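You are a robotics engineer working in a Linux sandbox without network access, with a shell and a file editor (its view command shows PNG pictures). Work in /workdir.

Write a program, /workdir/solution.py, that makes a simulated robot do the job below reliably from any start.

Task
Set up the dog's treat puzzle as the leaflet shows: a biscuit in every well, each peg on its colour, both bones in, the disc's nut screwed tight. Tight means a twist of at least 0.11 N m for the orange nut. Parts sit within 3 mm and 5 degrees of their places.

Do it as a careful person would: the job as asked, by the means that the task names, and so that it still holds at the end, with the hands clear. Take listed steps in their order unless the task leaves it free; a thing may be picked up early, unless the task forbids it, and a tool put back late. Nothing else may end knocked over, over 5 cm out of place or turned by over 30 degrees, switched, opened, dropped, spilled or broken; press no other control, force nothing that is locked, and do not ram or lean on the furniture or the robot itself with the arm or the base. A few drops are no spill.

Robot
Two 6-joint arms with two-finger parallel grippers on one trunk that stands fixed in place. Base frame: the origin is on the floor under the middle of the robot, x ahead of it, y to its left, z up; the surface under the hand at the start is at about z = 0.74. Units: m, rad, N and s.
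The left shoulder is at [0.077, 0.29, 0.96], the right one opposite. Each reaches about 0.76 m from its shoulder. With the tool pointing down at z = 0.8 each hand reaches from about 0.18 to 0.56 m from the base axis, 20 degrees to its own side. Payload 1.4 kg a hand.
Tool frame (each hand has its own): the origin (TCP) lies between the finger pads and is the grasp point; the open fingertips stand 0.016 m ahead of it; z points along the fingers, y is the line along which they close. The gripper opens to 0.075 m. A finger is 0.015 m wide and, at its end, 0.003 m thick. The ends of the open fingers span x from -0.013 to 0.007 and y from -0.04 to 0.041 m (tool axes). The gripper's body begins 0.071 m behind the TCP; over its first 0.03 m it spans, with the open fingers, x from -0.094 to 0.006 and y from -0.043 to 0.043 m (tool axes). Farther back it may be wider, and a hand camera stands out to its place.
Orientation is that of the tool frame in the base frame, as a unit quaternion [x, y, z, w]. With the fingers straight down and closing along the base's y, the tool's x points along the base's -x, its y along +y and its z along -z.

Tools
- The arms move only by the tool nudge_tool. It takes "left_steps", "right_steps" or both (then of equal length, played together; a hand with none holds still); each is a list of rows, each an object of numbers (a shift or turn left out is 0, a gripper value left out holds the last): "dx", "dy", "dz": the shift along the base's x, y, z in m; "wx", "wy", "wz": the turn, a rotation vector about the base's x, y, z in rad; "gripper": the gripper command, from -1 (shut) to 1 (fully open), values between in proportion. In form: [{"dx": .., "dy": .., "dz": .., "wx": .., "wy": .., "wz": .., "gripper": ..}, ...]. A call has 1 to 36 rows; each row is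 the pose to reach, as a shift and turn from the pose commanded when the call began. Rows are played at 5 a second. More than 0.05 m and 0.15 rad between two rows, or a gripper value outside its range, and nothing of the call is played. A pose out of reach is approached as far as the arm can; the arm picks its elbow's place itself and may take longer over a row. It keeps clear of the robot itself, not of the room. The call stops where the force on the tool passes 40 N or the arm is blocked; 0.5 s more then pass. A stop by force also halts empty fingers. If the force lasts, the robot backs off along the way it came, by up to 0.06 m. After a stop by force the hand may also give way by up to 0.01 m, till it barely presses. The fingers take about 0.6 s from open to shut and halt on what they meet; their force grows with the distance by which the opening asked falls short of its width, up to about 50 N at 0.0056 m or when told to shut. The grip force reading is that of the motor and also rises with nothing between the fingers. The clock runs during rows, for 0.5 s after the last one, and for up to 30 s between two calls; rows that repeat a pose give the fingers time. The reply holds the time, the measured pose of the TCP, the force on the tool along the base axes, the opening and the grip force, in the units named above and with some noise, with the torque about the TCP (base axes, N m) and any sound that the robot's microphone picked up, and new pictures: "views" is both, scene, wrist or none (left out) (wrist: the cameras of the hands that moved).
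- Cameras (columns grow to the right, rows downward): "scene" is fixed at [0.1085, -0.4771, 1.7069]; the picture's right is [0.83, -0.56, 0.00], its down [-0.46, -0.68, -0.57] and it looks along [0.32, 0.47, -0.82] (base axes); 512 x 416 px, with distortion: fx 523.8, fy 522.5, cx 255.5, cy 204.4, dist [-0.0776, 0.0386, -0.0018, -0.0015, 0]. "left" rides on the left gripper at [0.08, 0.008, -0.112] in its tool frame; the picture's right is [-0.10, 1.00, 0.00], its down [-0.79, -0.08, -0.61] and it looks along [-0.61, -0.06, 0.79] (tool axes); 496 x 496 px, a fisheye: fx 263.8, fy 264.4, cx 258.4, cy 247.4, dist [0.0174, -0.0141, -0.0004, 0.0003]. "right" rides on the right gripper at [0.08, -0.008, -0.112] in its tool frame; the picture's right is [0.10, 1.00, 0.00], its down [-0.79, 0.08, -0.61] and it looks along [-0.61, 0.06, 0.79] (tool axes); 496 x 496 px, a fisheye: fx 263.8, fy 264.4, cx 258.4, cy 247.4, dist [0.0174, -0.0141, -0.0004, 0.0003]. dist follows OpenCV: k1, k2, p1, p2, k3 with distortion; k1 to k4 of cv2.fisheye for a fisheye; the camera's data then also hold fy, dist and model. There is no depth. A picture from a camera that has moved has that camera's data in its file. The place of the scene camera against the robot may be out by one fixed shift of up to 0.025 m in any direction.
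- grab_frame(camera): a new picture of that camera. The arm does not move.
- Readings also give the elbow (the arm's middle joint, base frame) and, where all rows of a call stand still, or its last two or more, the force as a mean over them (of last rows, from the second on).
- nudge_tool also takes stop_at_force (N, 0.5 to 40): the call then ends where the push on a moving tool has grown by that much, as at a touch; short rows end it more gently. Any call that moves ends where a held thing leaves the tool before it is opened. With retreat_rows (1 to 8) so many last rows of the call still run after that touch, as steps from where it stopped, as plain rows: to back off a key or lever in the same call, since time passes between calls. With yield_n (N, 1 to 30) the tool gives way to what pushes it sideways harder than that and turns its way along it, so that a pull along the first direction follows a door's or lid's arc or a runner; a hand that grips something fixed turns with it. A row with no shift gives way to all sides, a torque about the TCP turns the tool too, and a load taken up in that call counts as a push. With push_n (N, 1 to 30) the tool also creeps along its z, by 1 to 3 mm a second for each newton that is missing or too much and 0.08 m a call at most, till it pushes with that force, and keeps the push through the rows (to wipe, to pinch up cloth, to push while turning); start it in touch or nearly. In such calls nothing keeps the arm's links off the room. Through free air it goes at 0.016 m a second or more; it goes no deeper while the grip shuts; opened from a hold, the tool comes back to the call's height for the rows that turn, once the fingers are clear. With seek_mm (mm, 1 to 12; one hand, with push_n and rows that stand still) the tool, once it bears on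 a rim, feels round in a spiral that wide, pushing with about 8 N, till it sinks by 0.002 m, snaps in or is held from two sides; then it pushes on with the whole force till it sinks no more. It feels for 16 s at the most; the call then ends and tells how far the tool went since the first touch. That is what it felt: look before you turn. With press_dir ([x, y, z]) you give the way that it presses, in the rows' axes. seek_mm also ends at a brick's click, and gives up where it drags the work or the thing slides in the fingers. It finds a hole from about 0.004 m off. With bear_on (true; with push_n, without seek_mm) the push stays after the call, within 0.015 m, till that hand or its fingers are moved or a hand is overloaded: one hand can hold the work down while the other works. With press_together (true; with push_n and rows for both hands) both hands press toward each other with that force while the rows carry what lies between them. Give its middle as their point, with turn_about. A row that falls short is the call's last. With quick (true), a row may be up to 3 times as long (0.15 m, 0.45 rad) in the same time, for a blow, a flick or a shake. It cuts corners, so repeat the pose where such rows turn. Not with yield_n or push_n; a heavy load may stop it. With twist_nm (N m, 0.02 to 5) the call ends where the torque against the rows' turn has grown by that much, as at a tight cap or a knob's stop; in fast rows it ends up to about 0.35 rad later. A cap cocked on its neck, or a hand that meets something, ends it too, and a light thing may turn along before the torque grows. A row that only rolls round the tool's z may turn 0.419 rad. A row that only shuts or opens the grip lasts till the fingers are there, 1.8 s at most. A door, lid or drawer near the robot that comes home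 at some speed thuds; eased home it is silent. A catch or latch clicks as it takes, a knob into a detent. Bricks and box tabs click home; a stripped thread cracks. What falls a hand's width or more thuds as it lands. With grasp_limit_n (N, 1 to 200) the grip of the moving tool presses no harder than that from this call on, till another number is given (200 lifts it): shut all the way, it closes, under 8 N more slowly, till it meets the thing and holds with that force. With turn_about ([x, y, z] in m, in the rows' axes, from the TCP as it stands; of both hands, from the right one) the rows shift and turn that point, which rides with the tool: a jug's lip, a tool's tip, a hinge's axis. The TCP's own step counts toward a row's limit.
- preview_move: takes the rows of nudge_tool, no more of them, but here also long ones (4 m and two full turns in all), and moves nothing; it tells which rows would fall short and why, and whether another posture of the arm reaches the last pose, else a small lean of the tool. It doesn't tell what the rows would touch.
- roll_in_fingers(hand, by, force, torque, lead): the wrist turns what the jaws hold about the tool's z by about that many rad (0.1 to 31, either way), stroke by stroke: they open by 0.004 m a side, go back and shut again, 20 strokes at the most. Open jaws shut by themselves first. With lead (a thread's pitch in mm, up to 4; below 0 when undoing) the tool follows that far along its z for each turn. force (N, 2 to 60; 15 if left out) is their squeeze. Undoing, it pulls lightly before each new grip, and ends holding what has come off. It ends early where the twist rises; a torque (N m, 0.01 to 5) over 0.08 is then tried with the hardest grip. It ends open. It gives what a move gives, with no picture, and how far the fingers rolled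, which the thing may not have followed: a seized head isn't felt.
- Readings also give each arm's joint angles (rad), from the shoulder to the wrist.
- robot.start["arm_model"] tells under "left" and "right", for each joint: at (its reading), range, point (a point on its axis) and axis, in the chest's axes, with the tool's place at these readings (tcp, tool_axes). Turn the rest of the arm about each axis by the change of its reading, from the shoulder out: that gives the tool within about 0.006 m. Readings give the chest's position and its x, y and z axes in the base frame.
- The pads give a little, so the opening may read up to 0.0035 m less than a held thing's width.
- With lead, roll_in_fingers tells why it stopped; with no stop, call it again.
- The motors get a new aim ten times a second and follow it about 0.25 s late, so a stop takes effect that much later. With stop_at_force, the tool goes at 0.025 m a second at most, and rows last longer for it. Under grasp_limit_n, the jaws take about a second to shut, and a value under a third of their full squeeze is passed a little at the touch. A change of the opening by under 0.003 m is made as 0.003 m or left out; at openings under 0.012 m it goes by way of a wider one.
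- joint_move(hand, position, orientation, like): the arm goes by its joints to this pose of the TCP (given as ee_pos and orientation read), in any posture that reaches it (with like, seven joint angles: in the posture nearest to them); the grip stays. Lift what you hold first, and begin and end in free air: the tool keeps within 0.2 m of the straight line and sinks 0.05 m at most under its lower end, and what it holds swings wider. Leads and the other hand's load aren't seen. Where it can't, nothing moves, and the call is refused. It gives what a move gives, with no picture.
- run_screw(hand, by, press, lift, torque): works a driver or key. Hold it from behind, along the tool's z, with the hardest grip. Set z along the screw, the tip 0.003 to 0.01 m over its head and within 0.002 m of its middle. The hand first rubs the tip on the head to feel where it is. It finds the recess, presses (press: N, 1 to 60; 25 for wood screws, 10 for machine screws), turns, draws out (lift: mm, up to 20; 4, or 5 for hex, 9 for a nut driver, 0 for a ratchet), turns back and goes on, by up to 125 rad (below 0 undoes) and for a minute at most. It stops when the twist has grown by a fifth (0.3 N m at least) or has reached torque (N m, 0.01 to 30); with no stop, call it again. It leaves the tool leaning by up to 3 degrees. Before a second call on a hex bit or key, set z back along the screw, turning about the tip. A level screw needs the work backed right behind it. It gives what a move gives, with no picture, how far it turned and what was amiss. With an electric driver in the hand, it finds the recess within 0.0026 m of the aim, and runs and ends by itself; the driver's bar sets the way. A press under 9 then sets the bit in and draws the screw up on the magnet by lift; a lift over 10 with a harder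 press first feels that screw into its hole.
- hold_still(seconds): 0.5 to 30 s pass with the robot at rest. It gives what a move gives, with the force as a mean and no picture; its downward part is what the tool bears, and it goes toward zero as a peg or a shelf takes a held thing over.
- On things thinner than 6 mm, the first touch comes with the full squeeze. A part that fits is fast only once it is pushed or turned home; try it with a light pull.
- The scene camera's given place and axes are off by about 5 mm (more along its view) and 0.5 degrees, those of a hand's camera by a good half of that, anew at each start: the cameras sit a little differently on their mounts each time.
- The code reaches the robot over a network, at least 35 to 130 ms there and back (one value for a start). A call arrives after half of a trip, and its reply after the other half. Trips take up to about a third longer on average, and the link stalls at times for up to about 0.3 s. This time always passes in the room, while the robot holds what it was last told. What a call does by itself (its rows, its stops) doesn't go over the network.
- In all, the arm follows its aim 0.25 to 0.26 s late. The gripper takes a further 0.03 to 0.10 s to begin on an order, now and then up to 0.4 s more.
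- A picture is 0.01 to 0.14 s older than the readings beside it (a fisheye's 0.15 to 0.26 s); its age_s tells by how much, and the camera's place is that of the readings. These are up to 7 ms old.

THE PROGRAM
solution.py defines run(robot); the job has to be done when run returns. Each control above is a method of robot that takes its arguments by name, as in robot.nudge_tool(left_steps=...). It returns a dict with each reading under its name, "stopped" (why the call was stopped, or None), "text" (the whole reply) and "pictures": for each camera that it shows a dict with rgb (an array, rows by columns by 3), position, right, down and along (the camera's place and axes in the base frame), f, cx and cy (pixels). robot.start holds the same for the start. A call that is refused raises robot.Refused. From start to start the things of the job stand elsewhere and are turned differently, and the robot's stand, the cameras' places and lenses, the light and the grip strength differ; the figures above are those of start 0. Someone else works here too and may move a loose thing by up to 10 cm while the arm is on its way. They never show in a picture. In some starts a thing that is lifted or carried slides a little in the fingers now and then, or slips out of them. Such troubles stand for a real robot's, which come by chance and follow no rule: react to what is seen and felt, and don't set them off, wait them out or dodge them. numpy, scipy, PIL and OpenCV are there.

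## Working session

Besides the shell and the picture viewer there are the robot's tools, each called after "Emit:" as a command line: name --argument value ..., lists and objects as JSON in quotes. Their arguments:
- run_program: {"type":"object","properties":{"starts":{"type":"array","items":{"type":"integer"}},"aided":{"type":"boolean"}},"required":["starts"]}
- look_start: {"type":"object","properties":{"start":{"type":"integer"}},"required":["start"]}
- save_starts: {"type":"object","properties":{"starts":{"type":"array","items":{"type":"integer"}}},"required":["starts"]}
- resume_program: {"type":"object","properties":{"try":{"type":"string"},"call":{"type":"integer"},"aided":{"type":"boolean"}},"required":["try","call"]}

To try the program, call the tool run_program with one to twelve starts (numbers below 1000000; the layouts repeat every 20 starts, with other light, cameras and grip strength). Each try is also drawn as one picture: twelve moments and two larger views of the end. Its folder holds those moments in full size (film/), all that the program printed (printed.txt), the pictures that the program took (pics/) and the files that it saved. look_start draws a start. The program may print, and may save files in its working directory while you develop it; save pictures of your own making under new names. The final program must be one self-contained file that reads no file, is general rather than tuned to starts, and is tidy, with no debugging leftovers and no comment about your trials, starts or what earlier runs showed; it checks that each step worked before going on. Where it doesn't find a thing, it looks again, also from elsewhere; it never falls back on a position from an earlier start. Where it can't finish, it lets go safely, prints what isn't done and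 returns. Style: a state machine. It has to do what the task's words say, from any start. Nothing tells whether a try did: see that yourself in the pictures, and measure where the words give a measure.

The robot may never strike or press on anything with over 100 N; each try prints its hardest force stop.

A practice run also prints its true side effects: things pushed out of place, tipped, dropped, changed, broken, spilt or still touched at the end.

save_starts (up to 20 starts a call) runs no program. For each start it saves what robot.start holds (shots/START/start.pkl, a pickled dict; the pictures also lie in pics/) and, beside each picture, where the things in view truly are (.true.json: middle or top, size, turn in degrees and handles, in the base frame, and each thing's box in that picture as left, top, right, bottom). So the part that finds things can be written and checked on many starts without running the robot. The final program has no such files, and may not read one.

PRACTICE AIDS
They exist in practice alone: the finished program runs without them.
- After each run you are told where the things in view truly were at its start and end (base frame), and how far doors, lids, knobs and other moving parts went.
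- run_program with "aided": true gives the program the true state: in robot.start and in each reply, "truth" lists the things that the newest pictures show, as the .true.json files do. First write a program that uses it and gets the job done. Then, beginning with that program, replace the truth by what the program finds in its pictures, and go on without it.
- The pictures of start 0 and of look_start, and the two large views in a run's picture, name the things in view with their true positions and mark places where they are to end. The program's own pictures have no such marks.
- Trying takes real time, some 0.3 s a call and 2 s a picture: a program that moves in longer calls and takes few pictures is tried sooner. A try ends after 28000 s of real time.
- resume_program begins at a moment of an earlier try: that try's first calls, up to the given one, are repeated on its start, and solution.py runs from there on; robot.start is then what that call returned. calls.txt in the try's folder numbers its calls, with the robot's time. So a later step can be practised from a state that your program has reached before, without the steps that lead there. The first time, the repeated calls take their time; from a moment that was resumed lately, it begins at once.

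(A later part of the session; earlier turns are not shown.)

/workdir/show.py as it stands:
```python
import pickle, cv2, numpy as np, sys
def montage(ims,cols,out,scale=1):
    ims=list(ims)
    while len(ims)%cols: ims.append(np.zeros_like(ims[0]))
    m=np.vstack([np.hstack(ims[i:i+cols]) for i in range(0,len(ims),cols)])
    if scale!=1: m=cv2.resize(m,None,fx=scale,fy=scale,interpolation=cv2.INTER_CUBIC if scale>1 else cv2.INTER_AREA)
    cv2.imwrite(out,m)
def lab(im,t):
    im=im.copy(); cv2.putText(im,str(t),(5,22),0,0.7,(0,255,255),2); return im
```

```bash
cd /workdir; cat src/e_scene.py
```

```text
# ---------------------------------------------------------------- what is where

FARTHEST = 0.74
CELL = 4 * MM

# The parts, each with a colour that gives it away and the area of that colour in square mm.
SOUGHT = [(DISC, "green", 14000), *[(peg, colour, 1900) for colour, peg in PEGS.items()], (BONE, "cream", 3600),
          (NUT, "orange", 900), (BISCUIT, "marrow", 95), (BISCUIT, "crust", 400)]


def spread_of(across, upright, lean, turn):
    """How far a pose may be off, from mm and degrees."""
    return np.array([across * MM, across * MM, upright * MM, lean * DEG, lean * DEG, turn * DEG])


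def postures(shape, colour, fallen):
    """The ways that a part may lie: its shape and axes then, and where the middle of this colour is."""
    def turned(shape, spot, lean=0.0, step=20):
        ways = np.arange(0, 360, 60) * DEG if lean else [0]
        return [(shape, rotation(lean * rotation(way * UP)[0]) @ rotation(yaw * UP), np.array(spot))
                for way in ways for yaw in np.arange(0, shape.period or 1 * DEG, step * DEG)]

    if colour == "marrow":
        lying = turned(LYING_BISCUIT, (9 * MM, 0, 10 * MM), step=30)
        return turned(BISCUIT, (0, 0, BISCUIT.height)) + fallen * lying
    if colour == "crust":
        return fallen * (turned(BISCUIT, BISCUIT.middle) + turned(LYING_BISCUIT, (0, 0, 10 * MM), step=30))
    spot = (0, 0, 0.6 * shape.height)
    return turned(shape, spot) + fallen * turned(shape, spot, lean=15 * DEG, step=45)


def board_template(yaw):
    """The bare base as it looks from above."""
    steps = (np.arange(97) - 48) * CELL / MM
    points = np.stack(np.meshgrid(steps, steps, indexing="ij"), -1) @ rotation(yaw * UP)[:2, :2]
    image = np.full((97, 97, 3), (80, 55, 40), np.float32)
    image[np.all(abs(points) < BOARD_HALF, -1)] = WOOD
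    for colour, socket in SOCKETS.items():
        redness, yellowness = COLOURS[colour][:2]
        image[length(points - socket) < 31] = 80 * np.exp([redness, 0, -yellowness])
    for well in WELLS:
        image[length(points - well) < WELL_RADIUS + 2] = (45, 30, 18)
    return image


def board_guesses(picture, height):
    """The likeliest poses of the base, by matching its look against the picture laid flat."""
    def features(rgb):
        return np.dstack([brighter(rgb), 0.8 * tint_of(rgb)]).astype(np.float32)

    xs, ys = np.arange(0.1, 0.95, CELL), np.arange(-0.6, 0.7, CELL)
    points = carried(inverse(picture.camera), np.stack(np.meshgrid(xs, ys, [height], indexing="ij"), -1)[:, :, 0])
    visible = picture.shows(points.reshape(-1, 3)).reshape(points.shape[:2])
    flat = features(picture.colours(picture.pixels(points))) * visible[..., None]
    around = cv2.GaussianBlur(flat, (0, 0), 8) / (cv2.GaussianBlur(1.0 * visible, (0, 0), 8)[..., None] + 1e-6)
    flat = ((flat - around) * visible[..., None]).astype(np.float32)
    found = []
    for yaw in np.arange(-180, 180, 4) * DEG:
        template = features(board_template(yaw))
        template -= cv2.GaussianBlur(template, (0, 0), 8)
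        scores = cv2.GaussianBlur(cv2.matchTemplate(flat, template, cv2.TM_CCORR), (0, 0), 1)
        _, score, _, (column, row) = cv2.minMaxLoc(scores)
        found.append((-score, xs[row + 48], ys[column + 48], yaw))
    return [level((x, y, height), yaw) for _, x, y, yaw in sorted(found)[:5]]


def balance(picture, board):
    """Gains that give the base's bare wood its usual colour."""
    spots = [(x, y, 0) for x in (-90, -80, 80, 90) for y in range(-70, 71, 10)]
    points = carried(inverse(picture.camera) @ board, np.array(spots) * MM)
    points = points[picture.shows(points)]
    if len(points) < 10:
        return np.ones(3)
    return WOOD / np.median(picture.colours(picture.pixels(points)), 0)


def blobs(picture, colour, area, board):
    """The middles of the patches of a colour that could be about this many square metres of the table."""
    smooth = cv2.GaussianBlur(picture.rgb, (0, 0), 0.8)
    mask = (unlike(smooth, colour) < 1) & (smooth.mean(-1) > (70 if colour == "cream" else 20))
    if colour == "crust":
        # The base's wood has much the same colour.
        far = picture.on_plane(np.argwhere(mask)[:, ::-1], TABLE_HEIGHT - 0.1)
        eye, far = (carried(inverse(board), points) for points in (picture.camera[:3, 3], far))
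        mask[mask] = np.isinf(BOARD.solids[0].entry(eye, far, 2 * MM))
    mask = cv2.morphologyEx(mask.astype(np.uint8), cv2.MORPH_OPEN, np.ones((3, 3), np.uint8))
    _, _, stats, middles = cv2.connectedComponentsWithStats(mask)
    distances = length(picture.on_plane(middles, TABLE_HEIGHT) - picture.camera[:3, 3])
    sizes = stats[:, cv2.CC_STAT_AREA] * (distances / picture.focal[0]) ** 2 / area
    return middles[(sizes > 0.15) & (sizes < 3) & (distances < 0.45) & (np.arange(len(sizes)) > 0)]


class Thing:
    """A part, which lies about or rides on a hand or on the base."""

    def __init__(self, shape, frame):
        self.shape, self.carrier, self.local = shape, None, frame
        self.fit = None

    @property
    def pose(self):
        return self.local if self.carrier is None else self.carrier.frame @ self.local

    @property
    def middle(self):
        return carried(self.pose, self.shape.middle)

    def put(self, frame, carrier):
        self.carrier, self.local = carrier, frame if carrier is None else inverse(carrier.frame) @ frame

    def covers(self, eye, points):
        frame = inverse(self.pose)
        eye, points = carried(frame, eye), carried(frame, points)
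        near = length(np.cross(unit(points - eye), self.shape.middle - eye)) < self.shape.extent + 2 * MM
        if near.any():
            near[near] = np.any([solid.entry(eye, points[near], 1.5 * MM) < 1 for solid in self.shape.solids], 0)
        return near


class Scene:
    """What the cameras have found: the base, and the parts about it, on it and in the hands."""

    def __init__(self):
        self.calibration = Calibration()
        self.things = []
        self.base_lost = True

    @property
    def frame(self):
        return self.calibration.board

    @property
    def table(self):
        return self.frame[2, 3] - BOARD_THICK * MM

    def place(self, shape, x, y, z):
        """A mark for where a part belongs on the base, given in mm."""
        mark = Thing(shape, None)
        mark.put(self.frame @ pose(np.array([x, y, z]) * MM), self)
        return mark

    def on_board(self, point, margin=0.0):
        return bool(np.all(abs(carried(inverse(self.frame), point)[:2]) < np.multiply(BOARD_HALF, MM) + margin))

    def sunk(self, thing):
        """How deep a thing is in one of the base's hollows."""
        return max(self.frame[2, 3] - thing.pose[2, 3], 0) * self.on_board(thing.middle)

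    def loose(self, shape=None):
        return [thing for thing in self.things
                if thing.carrier is None and (shape is None or thing.shape.name == shape.name)]

    def forget(self, *things):
        self.things = [thing for thing in self.things if thing not in things]

    def placed(self, shape=None):
        return [thing for thing in self.things if thing.carrier is self and shape in (None, thing.shape)]

    def at(self, goal):
        """The part that is at or near the place of this mark, if any."""
        return next((thing for thing in self.placed() + self.loose()
                     if thing.shape is goal.shape and length(thing.middle - goal.middle) < 15 * MM), None)

    def hidden(self, but=None, board=True):
        """A test for the points that the base and the things, but one, hide from an eye."""
        def covered(eye, points):
            found = np.zeros(len(points), bool)
            if board:
                local = carried(inverse(self.frame), eye), carried(inverse(self.frame), points)
                found |= BOARD.covers(*local) | BOARD.camouflages(*local, but and but.shape.colours[0])
            for thing in self.things:
                if thing is not but:
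                    found |= thing.covers(eye, points)
            return found
        return covered

    def room(self, shape, frame, but=None):
        """About how far a shape at this pose is from the base and from what stands about."""
        others = [(thing.shape, thing.pose) for thing in self.loose() + self.placed() if thing is not but]
        return min(shape.gap_to(other, inverse(frame) @ at) for other, at in [(BOARD, self.frame), *others])

    # ---- the base

    def look(self, hand):
        """A new picture. If the base shows in it, that corrects the hand's calibration."""
        picture = hand.picture()
        spread = 3 * self.calibration.board_spread(hand) + spread_of(2, 2, 0.5, 0.5)
        for reaches, slack in (((6, 4, 2), 1), ((20, 16, 12, 8, 5, 3, 2), 3)):
            fit = Fit(picture, BOARD, self.frame, slack * spread, reaches, self.hidden(board=False))
            picture.board_fit = fit
            if fit.count > 60 and fit.share > 0.65 and self.calibration.expects(hand, fit):
                self.calibration.see_board(hand, fit)
                self.base_lost = False
                break
        else:
            if len(fit.points) > 100:
                self.find_board(hand, picture, fit.pose)
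        picture.camera = hand.camera
        return picture

    def find_board(self, hand, picture, *hints):
        """Looks for the base anywhere in the picture, with the parts that are on it."""
        calibration, believed, fits = self.calibration, self.frame, []
        for guess in (believed, *hints, *board_guesses(picture, believed[2, 3])):
            calibration.slide_board(guess)
            fits.append(Fit(picture, BOARD, self.frame, spread_of(20, 20, 5, 5), (20, 14, 10, 6, 3, 2),
                            self.hidden(board=False)))
        fit = max(fits, key=lambda fit: fit.count * fit.share)
        self.base_lost = fit.count < 120 or fit.share < 0.75
        trace('board', None, fit.pose[:3, 3], round(fit.share, 2), fit.count, self.base_lost)
        if self.base_lost:
            calibration.slide_board(believed)
        else:
            calibration.restart_board(fit.pose)
            calibration.see_board(hand, fit)
        picture.camera = hand.camera

    # ---- the parts

    def match(self, picture, shape, guess, spread, reaches, known=None):
        """The shape's fit near a guess, if its outline and colour bear it out. A biscuit is faint against wood."""
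        fit = Fit(picture, shape, guess, spread, reaches, self.hidden(known))
        faint = shape.name == "biscuit" and self.on_board(guess[:3, 3])
        if fit.count < 14 or fit.share < (0.55 - 0.18 * faint if known else 0.75):
            return None
        inner = carried(inverse(picture.camera) @ fit.pose, 0.8 * fit.points + 0.2 * shape.middle)
        inner = inner[picture.shows(inner)]
        alike = np.mean(unlike(picture.colours(picture.pixels(inner)), *shape.colours) < 1.6) if len(inner) else 0
        return fit if alike > (0.25 if known else 0.6) else None

    def in_view(self, picture, thing):
        points = carried(thing.pose, thing.shape.points[::5])
        clear = picture.shows(carried(inverse(picture.camera), points))
        clear &= ~self.hidden(thing)(picture.camera[:3, 3], points)
        return clear.mean() > 0.7 and length(thing.middle - picture.camera[:3, 3]) < 0.4

    def ground(self, point):
        """About the height that a loose thing stands at here, and its doubt in mm."""
        if not self.on_board(point):
            return self.table + MAT_THICK * MM / 2, 3.5
        return self.frame[2, 3] - SEAT_DEPTH * MM * BOARD.opens(carried(inverse(self.frame), point)[:2] / MM, 3), 1.5

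    def refit(self, picture, thing):
        """Measures a thing anew that lies about or sits on the stud. Returns whether it was there."""
        guess, turn = thing.pose, 10 if thing.shape.period else 0.5
        flat, sight = level(guess[:3, 3], yaw_of(guess)), thing.middle - picture.camera[:3, 3]
        height, upright = (guess[2, 3], 3) if thing.carrier else self.ground(guess[:3, 3])
        flat[:3, 3] += sight * (height - guess[2, 3]) / sight[2]
        standing, further = spread_of(6, upright, 0.5, turn), np.r_[9 * MM * unit(sight[:2]), 0, 0, 0, 0]
        attempts = [(flat, standing, (4, 3, 2), 0.0), (flat, standing, (10, 7, 5, 3, 2), 0.0)]
        if thing.carrier is None:
            attempts += [(moved(flat, step), standing, (8, 5, 3, 2), 0.05) for step in (further, -further)]
        if thing.shape.name != "biscuit":
            attempts.append((guess, spread_of(6, 6, 6, turn), (8, 6, 4, 3, 2), 0.15))
        best, merit = None, 0.0
        for start, spread, reaches, doubt in attempts:
            fit = self.match(picture, thing.shape, start, spread, reaches, thing) if merit < 0.85 else None
            if fit and fit.share - doubt > merit:
                best, merit = fit, fit.share - doubt
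        if best:
            thing.put(best.pose, thing.carrier)
            thing.fit = best
        return bool(best)

    def refit_load(self, picture, thing):
        """Follows a thing in the fingers. It is taken to have slid only where the picture shows that clearly."""
        axes = rotation(heading_of(thing.carrier.tool) * UP)
        # A biscuit is too small to show how it leans.
        lean = 0.6 if thing.shape.name == "biscuit" else 4
        attempts = [((0.7, 0.3, 0.7), (0.3, 0.6, 0.5), (3, 2)), ((4, 0.7, 4), (0.5, lean, 1), (12, 8, 5, 3, 2))]
        steady, slid = (Fit(picture, thing.shape, thing.pose, np.r_[np.multiply(shifts, MM), np.multiply(turns, DEG)],
                            reaches, self.hidden(thing), axes) for shifts, turns, reaches in attempts)
        fit = slid if slid.share > steady.share + 0.12 and slid.count > steady.count else steady
        trace("fits", thing, [], round(steady.share, 2), steady.count, round(slid.share, 2), slid.count)
        if fit.share > 0.6 and fit.count > 20:
            thing.put(fit.pose, thing.carrier)

    def sits(self, picture, thing, goal):
        """Whether a part's outline is seen just where it is when the part is in its place."""
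        shape = SEATED_BONE if thing.shape is BONE else thing.shape
        turn, reaches = (10, (8, 5, 3, 2)) if shape is DISC else (1, (3, 2))
        guess = level(goal.pose[:3, 3], yaw_of(thing.pose))
        fit = self.match(picture, shape, guess, spread_of(0.5, 0.3, 0.2, turn), reaches, thing)
        trace("sits", thing, step_to(goal.pose, fit.pose) if fit else [], fit and (round(fit.share, 2), fit.count))
        if not fit or fit.share < 0.78:
            return False
        miss = step_to(goal.pose, fit.pose)
        if length(miss[:2]) > 2.2 * MM or miss[2] > 1.3 * MM or lean_of(fit.pose) > 2 * DEG:
            return False
        thing.put(fit.pose, self)
        return True

    def holds_biscuit(self, picture, well):
        """Whether a well shows a biscuit's marrow, or something bright on its black floor."""
        eye = carried(inverse(self.frame), picture.camera[:3, 3])
        mouth = np.r_[well, -rim_depth(well)] * MM

        def seen(depth):
            grid = np.mgrid[-15:16, -15:16, -depth:1 - depth].reshape(3, -1).T
            points = (grid[length(grid[:, :2]) < 15] + [*well, 0]) * MM
            points = carried(self.frame, points[length(BOARD.crossing(eye - mouth, points - mouth)) < 16])
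            points = carried(inverse(picture.camera), points[~self.hidden()(picture.camera[:3, 3], points)])
            points = points[picture.shows(points)]
            return picture.colours(picture.pixels(points)) if len(points) else np.zeros((0, 3))

        top, floor = seen(WELL_DEPTH - 18), seen(WELL_DEPTH)
        marrow = np.sum((unlike(top, "marrow") < 1) & (top.mean(-1) > 22))
        bright = np.sum(floor.mean(-1) > 0.4 * WOOD.mean())
        trace("well", None, [], well, len(top), int(marrow), len(floor), int(bright))
        return marrow > 25 or (len(floor) > 150 and bright > 0.2 * len(floor))

    def take_stock(self, picture, fallen=None):
        """Brings the list of loose things up to date with a picture. Parts of the fallen kind may lie any way."""
        for thing in self.loose():
            if self.in_view(picture, thing) and not self.refit(picture, thing):
                self.forget(thing)
        for shape, colour, area in SOUGHT:
            ways = postures(shape, colour, shape is fallen)
            for pixel in blobs(picture, colour, area * MM ** 2, self.frame) if ways else []:
                fits = [self.recognise(picture, pixel, *way) for way in ways]
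                fit = max(filter(None, fits), key=lambda fit: fit.count * fit.share, default=None)
                if fit and not self.is_known(shape, fit.pose[:3, 3]):
                    self.things.append(Thing(fit.shape, fit.pose))
        self.forget(*[thing for thing in self.loose() if self.sunk(thing) > 16 * MM])

    def recognise(self, picture, pixel, shape, axes, spot):
        """The fit of a new thing that has a patch of colour at this spot of its own, if there is one."""
        eye, lean = picture.camera[:3, 3], lean_of(axes)
        height = spot[2] + shape.radius * np.sin(lean)
        ground, upright = self.ground(picture.on_plane(pixel, self.frame[2, 3] + height))
        point = picture.on_plane(pixel, ground + height)
        foot = point - axes @ spot
        if foot[0] > FARTHEST or self.is_known(shape, foot) or spot[0] * axes[:, 0] @ (eye - point) < 0:
            return None
        if not picture.shows(carried(inverse(picture.camera), [point]))[0] or self.hidden()(eye, point[None])[0]:
            return None
        spread = spread_of(15, 10 if lean else upright, 10 if lean else 0.5, 20 if shape.period else 0.5)
        reach = np.clip(0.5 * shape.radius * picture.focal[0] / length(foot - eye), 4, 12)
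        return self.match(picture, shape, pose(foot, axes), spread, (reach, reach, max(reach / 2, 3), 2))

    def is_known(self, shape, foot):
        return any(thing.shape.name == shape.name and length(thing.pose[:3, 3] - foot) < 1.2 * shape.radius
                   for thing in self.things)
```

```bash
cd /workdir; cat src/b_vision.py src/c_shapes.py
```

```text
# ---------------------------------------------------------------- colours

WOOD = np.array([152.0, 111.0, 67.0])

# Each surface's log(red / green) and log(green / blue), and how far they stray, with the camera balanced on the wood.
COLOURS = {"red": (1.08, 0.15, 0.28, 0.22), "yellow": (0.28, 1.3, 0.17, 0.55), "blue": (-0.43, -0.47, 0.25, 0.25),
           "green": (-0.46, 0.48, 0.25, 0.25), "orange": (0.64, 0.85, 0.17, 0.3), "crust": (0.38, 0.58, 0.15, 0.17),
           "marrow": (0.7, 0.22, 0.15, 0.18), "rust": (0.57, 0.4, 0.1, 0.15), "cream": (0.06, 0.15, 0.09, 0.09)}


def tint_of(rgb):
    return np.log((rgb[..., :2] + 6) / (rgb[..., 1:] + 6))


def unlike(rgb, *colours):
    """How far pixels are from the nearest of these colours; 1 is the edge of what may still be it."""
    tint = tint_of(rgb)
    return np.min([length((tint - COLOURS[colour][:2]) / COLOURS[colour][2:]) for colour in colours], 0)


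def brighter(rgb):
    return np.log(rgb.mean(-1) + 10)


def darker(rgb):
    return -brighter(rgb)


def leaving(colour):
    return lambda rgb: 0.3 * np.minimum(unlike(rgb, colour), 3)


def rises(values):
    return (values[:, 6:] + values[:, 5:-1] + values[:, 4:-2] - values[:, 2:-4] - values[:, 1:-5] - values[:, :-6]) / 3


def entering(colour):
    return lambda rgb: -leaving(colour)(rgb)


def less_red(rgb):
    return tint_of(rgb) @ [-1, 1]


# ---------------------------------------------------------------- pictures

class Picture:
    """A hand camera's picture, with the camera's pose and the fingers that block its view."""

    def __init__(self, data, camera, gains=1.0, fingers=()):
        self.rgb = (data["rgb"] * gains).astype(np.float32)
        self.focal = np.array([data["f"], data["fy"]])
        self.centre = np.array([data["cx"], data["cy"]])
        self.lens = np.r_[np.asarray(data["dist"])[::-1], 1]
        self.camera = camera
        self.fingers = fingers

    def pixels(self, points):
        """Where points in the camera's frame appear."""
        radius = length(points[..., :2]) + 1e-12
        angle = np.arctan2(radius, points[..., 2])
        scale = angle * np.polyval(self.lens, angle ** 2) / radius
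        return points[..., :2] * scale[..., None] * self.focal + self.centre

    def rays(self, pixels):
        """The pixels' directions in the robot's frame."""
        offset = (pixels - self.centre) / self.focal
        angle = bent = length(offset) + 1e-12
        for _ in range(4):
            angle = bent / np.polyval(self.lens, angle ** 2)
        rays = np.concatenate([offset * (np.sin(angle) / bent)[..., None], np.cos(angle)[..., None]], -1)
        return rays @ self.camera[:3, :3].T

    def on_plane(self, pixels, height):
        rays = self.rays(pixels)
        return self.camera[:3, 3] + rays * ((height - self.camera[2, 3]) / np.minimum(rays[..., 2:], -1e-3))

    def colours(self, pixels):
        grid = pixels.astype(np.float32).reshape(len(pixels), -1, 2)
        found = cv2.remap(self.rgb, grid[..., 0], grid[..., 1], cv2.INTER_LINEAR, borderMode=cv2.BORDER_REPLICATE)
        return found.reshape(*pixels.shape[:-1], 3)

    def shows(self, points):
        """Which points in the camera's frame lie within the picture and clear of the hand."""
        pixels = self.pixels(points)
        clear = np.all((pixels > 5) & (pixels < np.array(self.rgb.shape[1::-1]) - 6), -1)
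        clear &= length(pixels - self.centre) < 1.05 * self.focal[0]
        for frame, solid in self.fingers:
            clear &= solid.entry(frame[:3, 3], carried(frame, points), 1 * MM) > 1
        return clear

    def edges(self, pixels, normals, cue, reach, contrast):
        """How far along each normal the best edge lies, and how strong it is.

        An edge is a rise of the cue; with contrast, a change of brightness either way counts too.
        """
        offsets = np.arange(-reach - 3, reach + 3.1, 0.5)
        lines = pixels[:, None] + offsets[:, None] * normals[:, None]
        aside = 0.8 * normals[:, None, ::-1] * [1, -1]
        profile = sum(self.colours(lines + k * aside) for k in (-1, 0, 1)) / 3
        rise = rises(cue(profile))
        rise += contrast * abs(rises(brighter(profile)))
        rise, offsets = rise[:, 3:-3], offsets[6:-6]
        best = np.argmax(rise * (1 - 0.4 * (offsets / reach) ** 2), 1)
        rows = np.arange(len(pixels))
        window = profile[rows[:, None], best[:, None] + np.arange(13)]
        change = unit(window[:, 9:12].mean(1) - window[:, 1:4].mean(1))
        slope = np.maximum(np.einsum("nsc,nc->ns", np.diff(window, axis=1), change), 0)
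        places = np.arange(12) * 0.5 - 2.75
        shift = np.zeros(len(pixels))
        for _ in range(4):
            weight = slope * np.exp(-0.5 * ((places - shift[:, None]) / 1.2) ** 2)
            shift = weight @ places / (weight.sum(1) + 1e-9)
        return offsets[best] + shift, rise[rows, best]


class Shape:
    """A thing's convex pieces, colours and markings, in a frame at the middle of its foot.

    The period is the turn about z after which it looks the same; zero for a round thing.
    Contrast is for things whose colour may not stand out from the wood.
    """

    def __init__(self, solids, marks=(), name="", colours=(), period=0.0, contrast=0.0):
        self.solids, self.marks, self.name, self.colours = solids, marks, name, colours
        self.period, self.contrast = period, contrast
        self.points = np.vstack([solid.points for solid in solids])
        self.skin = np.vstack([solid.skin(4.5 * MM) for solid in solids])
        self.middle = (self.points.min(0) + self.points.max(0)) / 2
        self.height = self.points[:, 2].max()
        self.radius = length(self.points[:, :2]).max()
        self.extent = length(self.points - self.middle).max()

    def gap(self, points):
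        return min(solid.gap(points).min() for solid in self.solids)

    def gap_to(self, other, frame):
        """About how far off another shape is, whose pose is given in this one's frame."""
        apart = length(carried(frame, other.middle) - self.middle) - self.extent - other.extent
        if apart > 30 * MM:
            return apart
        return min(self.gap(carried(frame, other.skin)), other.gap(carried(inverse(frame), self.skin)))

    def lines(self, eye, spacing):
        """The lines that should show from the eye: points, directions and outward normals, and a cue."""
        for solid in self.solids:
            line = solid.outline(eye, spacing)
            free = np.ones(line.shape[1], bool)
            for other in self.solids:
                if other is not solid:
                    free &= np.isinf(other.entry(eye, line[0], -0.1 * MM))
            yield line[:, free], leaving(self.colours[0])
        for mark in self.marks:
            line = mark.outline(eye, spacing)
            free = np.ones(line.shape[1], bool)
            for solid in self.solids[1:]:
                free &= solid.entry(eye, line[0], -0.3 * MM) > 1
            yield line[:, free], mark.cue


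class Fit:
    """A shape matched to the edges of a picture, beginning at a guess.

    The spread says how far the guess may be off: shifts along and turns about the given axes.
    hidden(eye, points) tells which points in the robot's frame other things cover.
    """

    def __init__(self, picture, shape, guess, spread, reaches=(5, 3, 2), hidden=None, axes=np.eye(3)):
        self.picture, self.shape, self.hidden = picture, shape, hidden
        self.pose, self.swell = guess, 0.0
        self.share, self.count, self.information = 0.0, 0, np.zeros((6, 6))
        axes = block_diag(axes, axes, 1)
        stiffness = axes / np.r_[spread, 0.15] ** 2 @ axes.T
        for reach in reaches:
            points, normals, targets, strong = self.measure(reach)
            self.points = points
            if strong.sum() < 8:
                return
            weights = strong / (0.3 + 0.12 * reach) ** 2
            for _ in range(4):
                misses, slopes = self.misses(points, normals, targets)
                robust = weights / (1 + (misses / (0.22 * reach)) ** 2)
                normal = slopes.T * robust @ slopes
                pull = slopes.T * robust @ misses + stiffness @ np.r_[step_to(guess, self.pose), self.swell]
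                step = -np.linalg.solve(normal + stiffness, pull)
                self.pose, self.swell = moved(self.pose, step[:6]), self.swell + step[6]
        self.good = strong & (abs(misses) < 0.8)
        self.count = int(self.good.sum())
        self.share = self.count / len(points)
        self.information = normal[:6, :6] - np.outer(normal[6, :6], normal[6, :6]) / (normal + stiffness)[6, 6]

    def measure(self, reach):
        picture = self.picture
        to_camera = inverse(picture.camera) @ self.pose
        eye = inverse(to_camera)[:3, 3]
        found = [(np.zeros((0, 3)), np.zeros((0, 2)), np.zeros((0, 2)), np.zeros(0, bool))]
        for line, cue in self.shape.lines(eye, 2.5 * length(eye - self.shape.middle) / picture.focal[0]):
            visible = picture.shows(carried(to_camera, line[0]))
            if self.hidden is not None:
                visible &= ~self.hidden(picture.camera[:3, 3], carried(self.pose, line[0]))
            if visible.any():
                points, along, outward = line[:, visible]
                pixels, ahead, aside = (picture.pixels(carried(to_camera, points + 0.1 * MM * way))
                                        for way in (0, along, outward))
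                normals = unit((ahead - pixels)[:, ::-1] * [1, -1])
                normals *= np.sign(np.sum(normals * (aside - pixels), 1))[:, None]
                offsets, strengths = picture.edges(pixels, normals, cue, reach, self.shape.contrast * (reach <= 4))
                found.append((points, normals, pixels + offsets[:, None] * normals, strengths > 0.08))
        return map(np.concatenate, zip(*found))

    def misses(self, points, normals, targets):
        """Each edge's distance in pixels, and its change with the pose and the swell of all outlines."""
        placed = carried(self.pose, points)
        nudged = placed + 1e-6 * np.vstack([np.zeros(3), np.eye(3)])[:, None]
        pixels = self.picture.pixels(carried(inverse(self.picture.camera), nudged))
        misses = np.sum((pixels - targets) * normals, -1)
        by_shift = (misses[1:] - misses[0]).T / 1e-6
        by_turn = np.cross(placed - self.pose[:3, 3], by_shift)
        return misses[0] + self.swell, np.c_[by_shift, by_turn, np.ones(len(points))]


# ---------------------------------------------------------------- the puzzle, in mm

BOARD_HALF = (110, 150)
BOARD_THICK = 38
SEAT_DEPTH = 6
WELL_RADIUS = 17.6
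WELL_DEPTH = 29
SOCKET_RADIUS = 24.25
RECESS_HALF = (40, 24)
STUD_HEIGHT = 40
MAT_THICK = 8
SOCKETS = {"blue": (68, 110), "yellow": (0, 110), "red": (-68, 110)}
RECESSES = [(52, -110), (-52, -110)]
DISC_WELLS = [(30, 30), (30, -30), (-30, 30), (-30, -30)]
WELLS = [*SOCKETS.values(), *DISC_WELLS, *RECESSES]


def rim_depth(well):
    """How far a well's rim lies under the base's top."""
    return 0 if well in DISC_WELLS else SEAT_DEPTH


def entering_wood(rgb):
    return -np.minimum(length(tint_of(rgb) - tint_of(WOOD)), 0.6)


def leaving_top(rgb):
    return darker(rgb) - 2 * entering_wood(rgb)


class BoardShape(Shape):
    """The puzzle's base, in a frame at the foot of its stud with y toward the pegs."""

    def __init__(self):
        marks = [Mark(rectangle((0, 0, 0), *BOARD_HALF), leaving_top)]
        marks += [Mark(circle((*well, -rim_depth(well)), WELL_RADIUS), brighter) for well in WELLS]
        marks += [Mark(rectangle((*recess, 0), *RECESS_HALF), brighter) for recess in RECESSES]
        marks += [Mark(circle((*socket, 0), 31.4, 48), entering_wood) for socket in SOCKETS.values()]
        block = extruded(rectangle((0, 0, -BOARD_THICK), *BOARD_HALF), BOARD_THICK)
        super().__init__([block, lathed((4, 0), (4, STUD_HEIGHT))], marks)

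    def lines(self, eye, spacing):
        for mark in self.marks:
            line = mark.outline(eye, 1.5 * spacing)
            yield line[:, ~self.covers(eye, line[0], 2 * MM)], mark.cue

    def covers(self, eye, points, margin=0.5 * MM):
        """Which points lie behind the stud, or under the top and not in view through an opening."""
        sunk = points[:, 2] < -1.5 * MM
        crossing = self.crossing(eye, points)
        beneath = sunk & np.all(abs(crossing) < BOARD_HALF, 1) & ~self.opens(crossing, margin / MM)
        block, stud = self.solids
        behind = sunk & (block.gap(points) > 0) & (block.entry(eye, points) < 1)
        return beneath | behind | (stud.entry(eye, points, margin) < 1)

    @staticmethod
    def opens(places, margin):
        """Which places in the plane of the top lie within a hollow."""
        return np.any([length(places - well) < WELL_RADIUS - margin for well in DISC_WELLS]
                      + [length(places - socket) < SOCKET_RADIUS - margin for socket in SOCKETS.values()]
                      + [np.all(abs(places - recess) + margin < RECESS_HALF, -1) for recess in RECESSES], 0)

    def camouflages(self, eye, points, colour):
        """Which points of a thing of this colour are seen against the ring of the same colour."""
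        if colour not in SOCKETS:
            return False
        return abs(length(self.crossing(eye, points) - SOCKETS[colour]) - 27.8) < 5

    @staticmethod
    def crossing(eye, points):
        """Where the lines of sight meet the plane of the top, in mm."""
        return (points + (eye - points) * (points[:, 2:] / (points[:, 2:] - eye[2])))[:, :2] / MM


def peg_shape(colour):
    foot = lathed((21.2, 0), (23.3, 1.5), (23.6, 12), (22, 14.3), (17.4, 22))
    return Shape([foot, lathed((17.4, 22), (16.7, 40.3), (15, 42))], [], colour + " peg", [colour])


def disc_shape():
    angles = np.linspace(-22.8, 22.8, 12) * DEG
    arc = np.stack([np.cos(angles), np.sin(angles), 0 * angles], -1)
    window = Mark(np.vstack([60.8 * arc, 23.8 * arc[::-1]]) + 6 * UP, entering("green"), wall=6)
    plate = Solid(circle((0, 0, 0), 70.2, 90) * MM, circle((0, 0, 6), 70.2, 90) * MM)
    hole = Mark(circle((0, 0, 26), 4.5), brighter)
    return Shape([plate, lathed((16, 6), (16, 26))], [window, hole], "disc", ["green"], 2 * np.pi)


def bone_shape(sunk=0.0):
    """The lid's length lies along x. So much of its thickness may be out of sight in a recess."""
    lid = extruded(rectangle((0, 0, sunk), 39, 23), 6 - sunk)
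    shaft = extruded(rectangle((0, 0, 6), 25, 7.3), 18)
    knuckles = [lathed((8, 6), (8, 24), middle=(x, y)) for x in (25, -25) for y in (5.8, -5.8)]
    return Shape([lid, shaft, *knuckles], [], "bone", ["cream"], np.pi)


class LyingShape(Shape):
    """A round thing on its side, with its top toward x."""

    def __init__(self, upright):
        self.upright = upright
        self.frame = pose((-upright.height / 2, 0, upright.radius), rotation([0, np.pi / 2, 0]))
        solids = [Solid(carried(self.frame, solid.points)) for solid in upright.solids]
        super().__init__(solids, [], upright.name, upright.colours, 2 * np.pi, upright.contrast)

    def lines(self, eye, spacing):
        for line, cue in self.upright.lines(carried(inverse(self.frame), eye), spacing):
            line = line @ self.frame[:3, :3].T
            line[0] += self.frame[:3, 3]
            yield line, cue


def finger_solids(width):
    tip = [(7.8, 0, 14.7), (-6.7, 0, 14.7), (7.8, 1.2, 14.7), (-6.7, 2, 14.7)]
    knee = [(8, 0, -14.8), (-29.6, 0.4, -14.8), (8, 6.3, -14.8), (-29.6, 10.7, -14.8)]
    root = [(8, 2.5, -57.3), (-63.6, 2.5, -57.3), (8, 23.8, -57.3), (-63.6, 32.8, -57.3)]
    sides = [[(np.array(ring) * MM + [0, width / 2, 0]) * [1, side, 1] for ring in (tip, knee, root)]
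             for side in (1, -1)]
    return [Solid(*rings[k:k + 2]) for rings in sides for k in (0, 1)]


class FingertipShape(Shape):
    """The ends of the open fingers, in the tool's frame."""

    def lines(self, eye, spacing):
        for line, _ in super().lines(eye, spacing):
            yield line[:, line[0][:, 2] > -30 * MM], brighter


BOARD = BoardShape()
BISCUIT = Shape([lathed((8.5, 0), (10, 1.8), (10, 16.2), (8.5, 18))],
                [Mark(circle((0, 0, 18), 5.5), less_red), Mark(circle((0, 0, 0), 5.5), less_red, facing=-1)],
                "biscuit", ["crust", "marrow"], contrast=0.5)
LYING_BISCUIT = LyingShape(BISCUIT)
NUT = Shape([lathed((17, 7), (17, 21.3))], [Mark(circle((0, 0, 21.3), 4.1), brighter)], "nut", ["orange", "rust"],
            contrast=0.5)
DISC = disc_shape()
DISC_RIM = Shape([extruded(rectangle((0, 0, 0), 20, 4.7), 6)], name="disc's rim")
RIM_FRAME = level((65.5 * MM, 0, 0), 90 * DEG)
BONE = bone_shape()
SEATED_BONE = bone_shape(sunk=5.6)
PEGS = {colour: peg_shape(colour) for colour in SOCKETS}
OPEN_WIDTH = 75 * MM
FINGERTIPS = FingertipShape(finger_solids(OPEN_WIDTH), colours=["cream"])
HAND_BODY = extruded(rectangle((-45, 0, -112), 53, 75), 55)
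CAMERA_BODY = extruded(rectangle((80, 0, -135), 22, 25), 40)


@functools.lru_cache
def hand_shape(width):
    return Shape([*finger_solids(width), HAND_BODY, CAMERA_BODY])
```

```bash
cd /workdir; ls runs/037_start46 runs/037_start46/film; ls runs/037_start46/pics | head -50; ls runs/037_start46/pics | wc -l; cat runs/037_start46/printed.txt; cat vq.py; sed -n 780,840p runs/037_start46/calls.txt
```

```text
runs/037_start46:
calls.txt
film
film.png
pics
printed.txt
solution.py

runs/037_start46/film:
00_0s.png
01_40s.png
02_79s.png
03_144s.png
04_242s.png
05_411s.png
06_572s.png
07_788s.png
08_1030s.png
09_1273s.png
10_1490s.png
11_1702s.png
000_left.json
000_left.png
000_right.json
000_right.png
000_scene.json
000_scene.png
003_left.json
003_left.png
007_left.json
007_left.png
010_left.json
010_left.png
014_left.json
014_left.png
017_left.json
017_left.png
021_left.json
021_left.png
025_left.json
025_left.png
028_left.json
028_left.png
032_left.json
032_left.png
036_left.json
036_left.png
039_left.json
039_left.png
045_right.json
045_right.png
049_right.json
049_right.png
052_right.json
052_right.png
056_right.json
056_right.png
059_right.json
059_right.png
063_right.json
063_right.png
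067_right.json
067_right.png
070_right.json
070_right.png
074_right.json
074_right.png
078_right.json
078_right.png
081_right.json
081_right.png
470
Setback at both bones in: no hand can take the bone
Setback at both bones in: no hand can take the bone
Setback at both bones in: no hand can take the bone
Setback at both bones in: no hand can take the bone
Setback at both bones in: no hand can take the bone
Setback at both bones in: no hand can take the bone
Setback at both bones in: no hand can take the bone
Setback at both bones in: no hand can take the bone
Setback at both bones in: no hand can take the bone
Setback at both bones in: no hand can take the bone
Setback at both bones in: no hand can take the bone
Not done: both bones in; the disc set straight; the last check
# vq.py run size cols numbers...: pictures of a try by file number, upright
import sys, glob
from show import *
run,size,cols=sys.argv[1],int(sys.argv[2]),int(sys.argv[3]); ims=[]
for n in sys.argv[4:]:
    f=sorted(glob.glob(f'runs/{run}/pics/{int(n):03d}_*.png'))[0]
    im=cv2.imread(f)
    ims.append(lab(cv2.resize((255*(im/255)**0.8).astype(np.uint8),(size,size),interpolation=cv2.INTER_AREA),n))
montage(ims,cols,'tmp/a.png')
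780 1342.5 s hold_still
781 1342.5 s grab_frame
782 1345.5 s nudge_tool
783 1346.6 s hold_still
784 1346.6 s grab_frame
785 1352.3 s nudge_tool
786 1353.3 s hold_still
787 1353.4 s grab_frame
788 1357.3 s nudge_tool
789 1358.3 s hold_still
790 1358.3 s grab_frame
791 1360.4 s nudge_tool
792 1361.5 s hold_still
793 1361.5 s grab_frame
794 1364.6 s nudge_tool
795 1365.6 s hold_still
796 1365.7 s grab_frame
797 1368.2 s nudge_tool
798 1369.2 s hold_still
799 1369.2 s grab_frame
800 1372.5 s nudge_tool
801 1373.5 s nudge_tool
802 1375.2 s nudge_tool
803 1376.6 s nudge_tool
804 1377.6 s hold_still
805 1377.7 s grab_frame
806 1381.9 s nudge_tool
807 1383.0 s hold_still
808 1383.0 s grab_frame
809 1387.7 s nudge_tool
810 1388.7 s hold_still
811 1388.7 s grab_frame
812 1392.0 s nudge_tool
813 1393.0 s hold_still
814 1393.1 s grab_frame
815 1395.1 s nudge_tool
816 1396.2 s hold_still
817 1396.2 s grab_frame
818 1399.3 s nudge_tool
819 1400.3 s hold_still
820 1400.4 s grab_frame
821 1402.9 s nudge_tool
822 1403.9 s hold_still
823 1403.9 s grab_frame
824 1407.0 s nudge_tool
825 1407.9 s nudge_tool
826 1409.7 s nudge_tool
827 1411.1 s nudge_tool
828 1412.1 s hold_still
829 1412.2 s grab_frame
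830 1416.3 s nudge_tool
831 1417.3 s hold_still
832 1417.3 s grab_frame
833 1422.0 s nudge_tool
834 1423.0 s hold_still
835 1423.0 s grab_frame
836 1426.2 s nudge_tool
837 1427.3 s hold_still
838 1427.3 s grab_frame
839 1429.4 s nudge_tool
840 1430.4 s hold_still
```

```bash
cd /workdir; python3 vq.py 037_start46 400 3 70 74 78 81 787 790 793 802 805 2>&1 | tail -3; ls runs/037_start46/pics | grep png | sed -n 20,32p | tr '\n' ' '; ls runs/037_start46/pics | grep png | sed -n 160,215p | tr '\n' ' '; cat runs/037_start46/pics/070_right.json
```

```text
    f=sorted(glob.glob(f'runs/{run}/pics/{int(n):03d}_*.png'))[0]
      ~~~~~~~~~~~~~~~~~~~~~~~~~~~~~~~~~~~~~~~~~~~~~~~~~~~~~~~~^^^
IndexError: list index out of range
063_right.png 067_right.png 070_right.png 074_right.png 078_right.png 081_right.png 087_left.png 093_left.png 1000_right.png 1006_right.png 1009_right.png 1012_right.png 1015_right.png 712_left.png 715_left.png 719_left.png 725_left.png 729_left.png 734_left.png 740_left.png 743_left.png 747_left.png 750_left.png 756_left.png 759_left.png 764_left.png 770_left.png 773_left.png 777_left.png 780_left.png 787_left.png 791_right.png 795_right.png 802_right.png 805_right.png 809_right.png 813_right.png 816_right.png 822_right.png 825_right.png 828_right.png 835_right.png 838_right.png 841_right.png 844_right.png 847_right.png 850_right.png 853_right.png 859_right.png 862_right.png 865_right.png 868_right.png 871_right.png 874_right.png 877_right.png 884_right.png 887_right.png 890_right.png 893_right.png 896_right.png 899_right.png 902_right.png 908_right.png 911_right.png 914_right.png 917_right.png 920_right.png 923_right.png 926_right.png {"position": [0.4266, -0.0249, 0.9183], "right": [-0.7107, 0.7018, -0.0486], "down": [0.2564, 0.3227, 0.9111], "along": [0.6551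, 0.6351, -0.4093], "f": 263.8, "cx": 258.4, "cy": 247.4, "fy": 264.4, "dist": [0.0174, -0.0141, -0.0004, 0.0003], "model": "fisheye", "age_s": 0.204}
```

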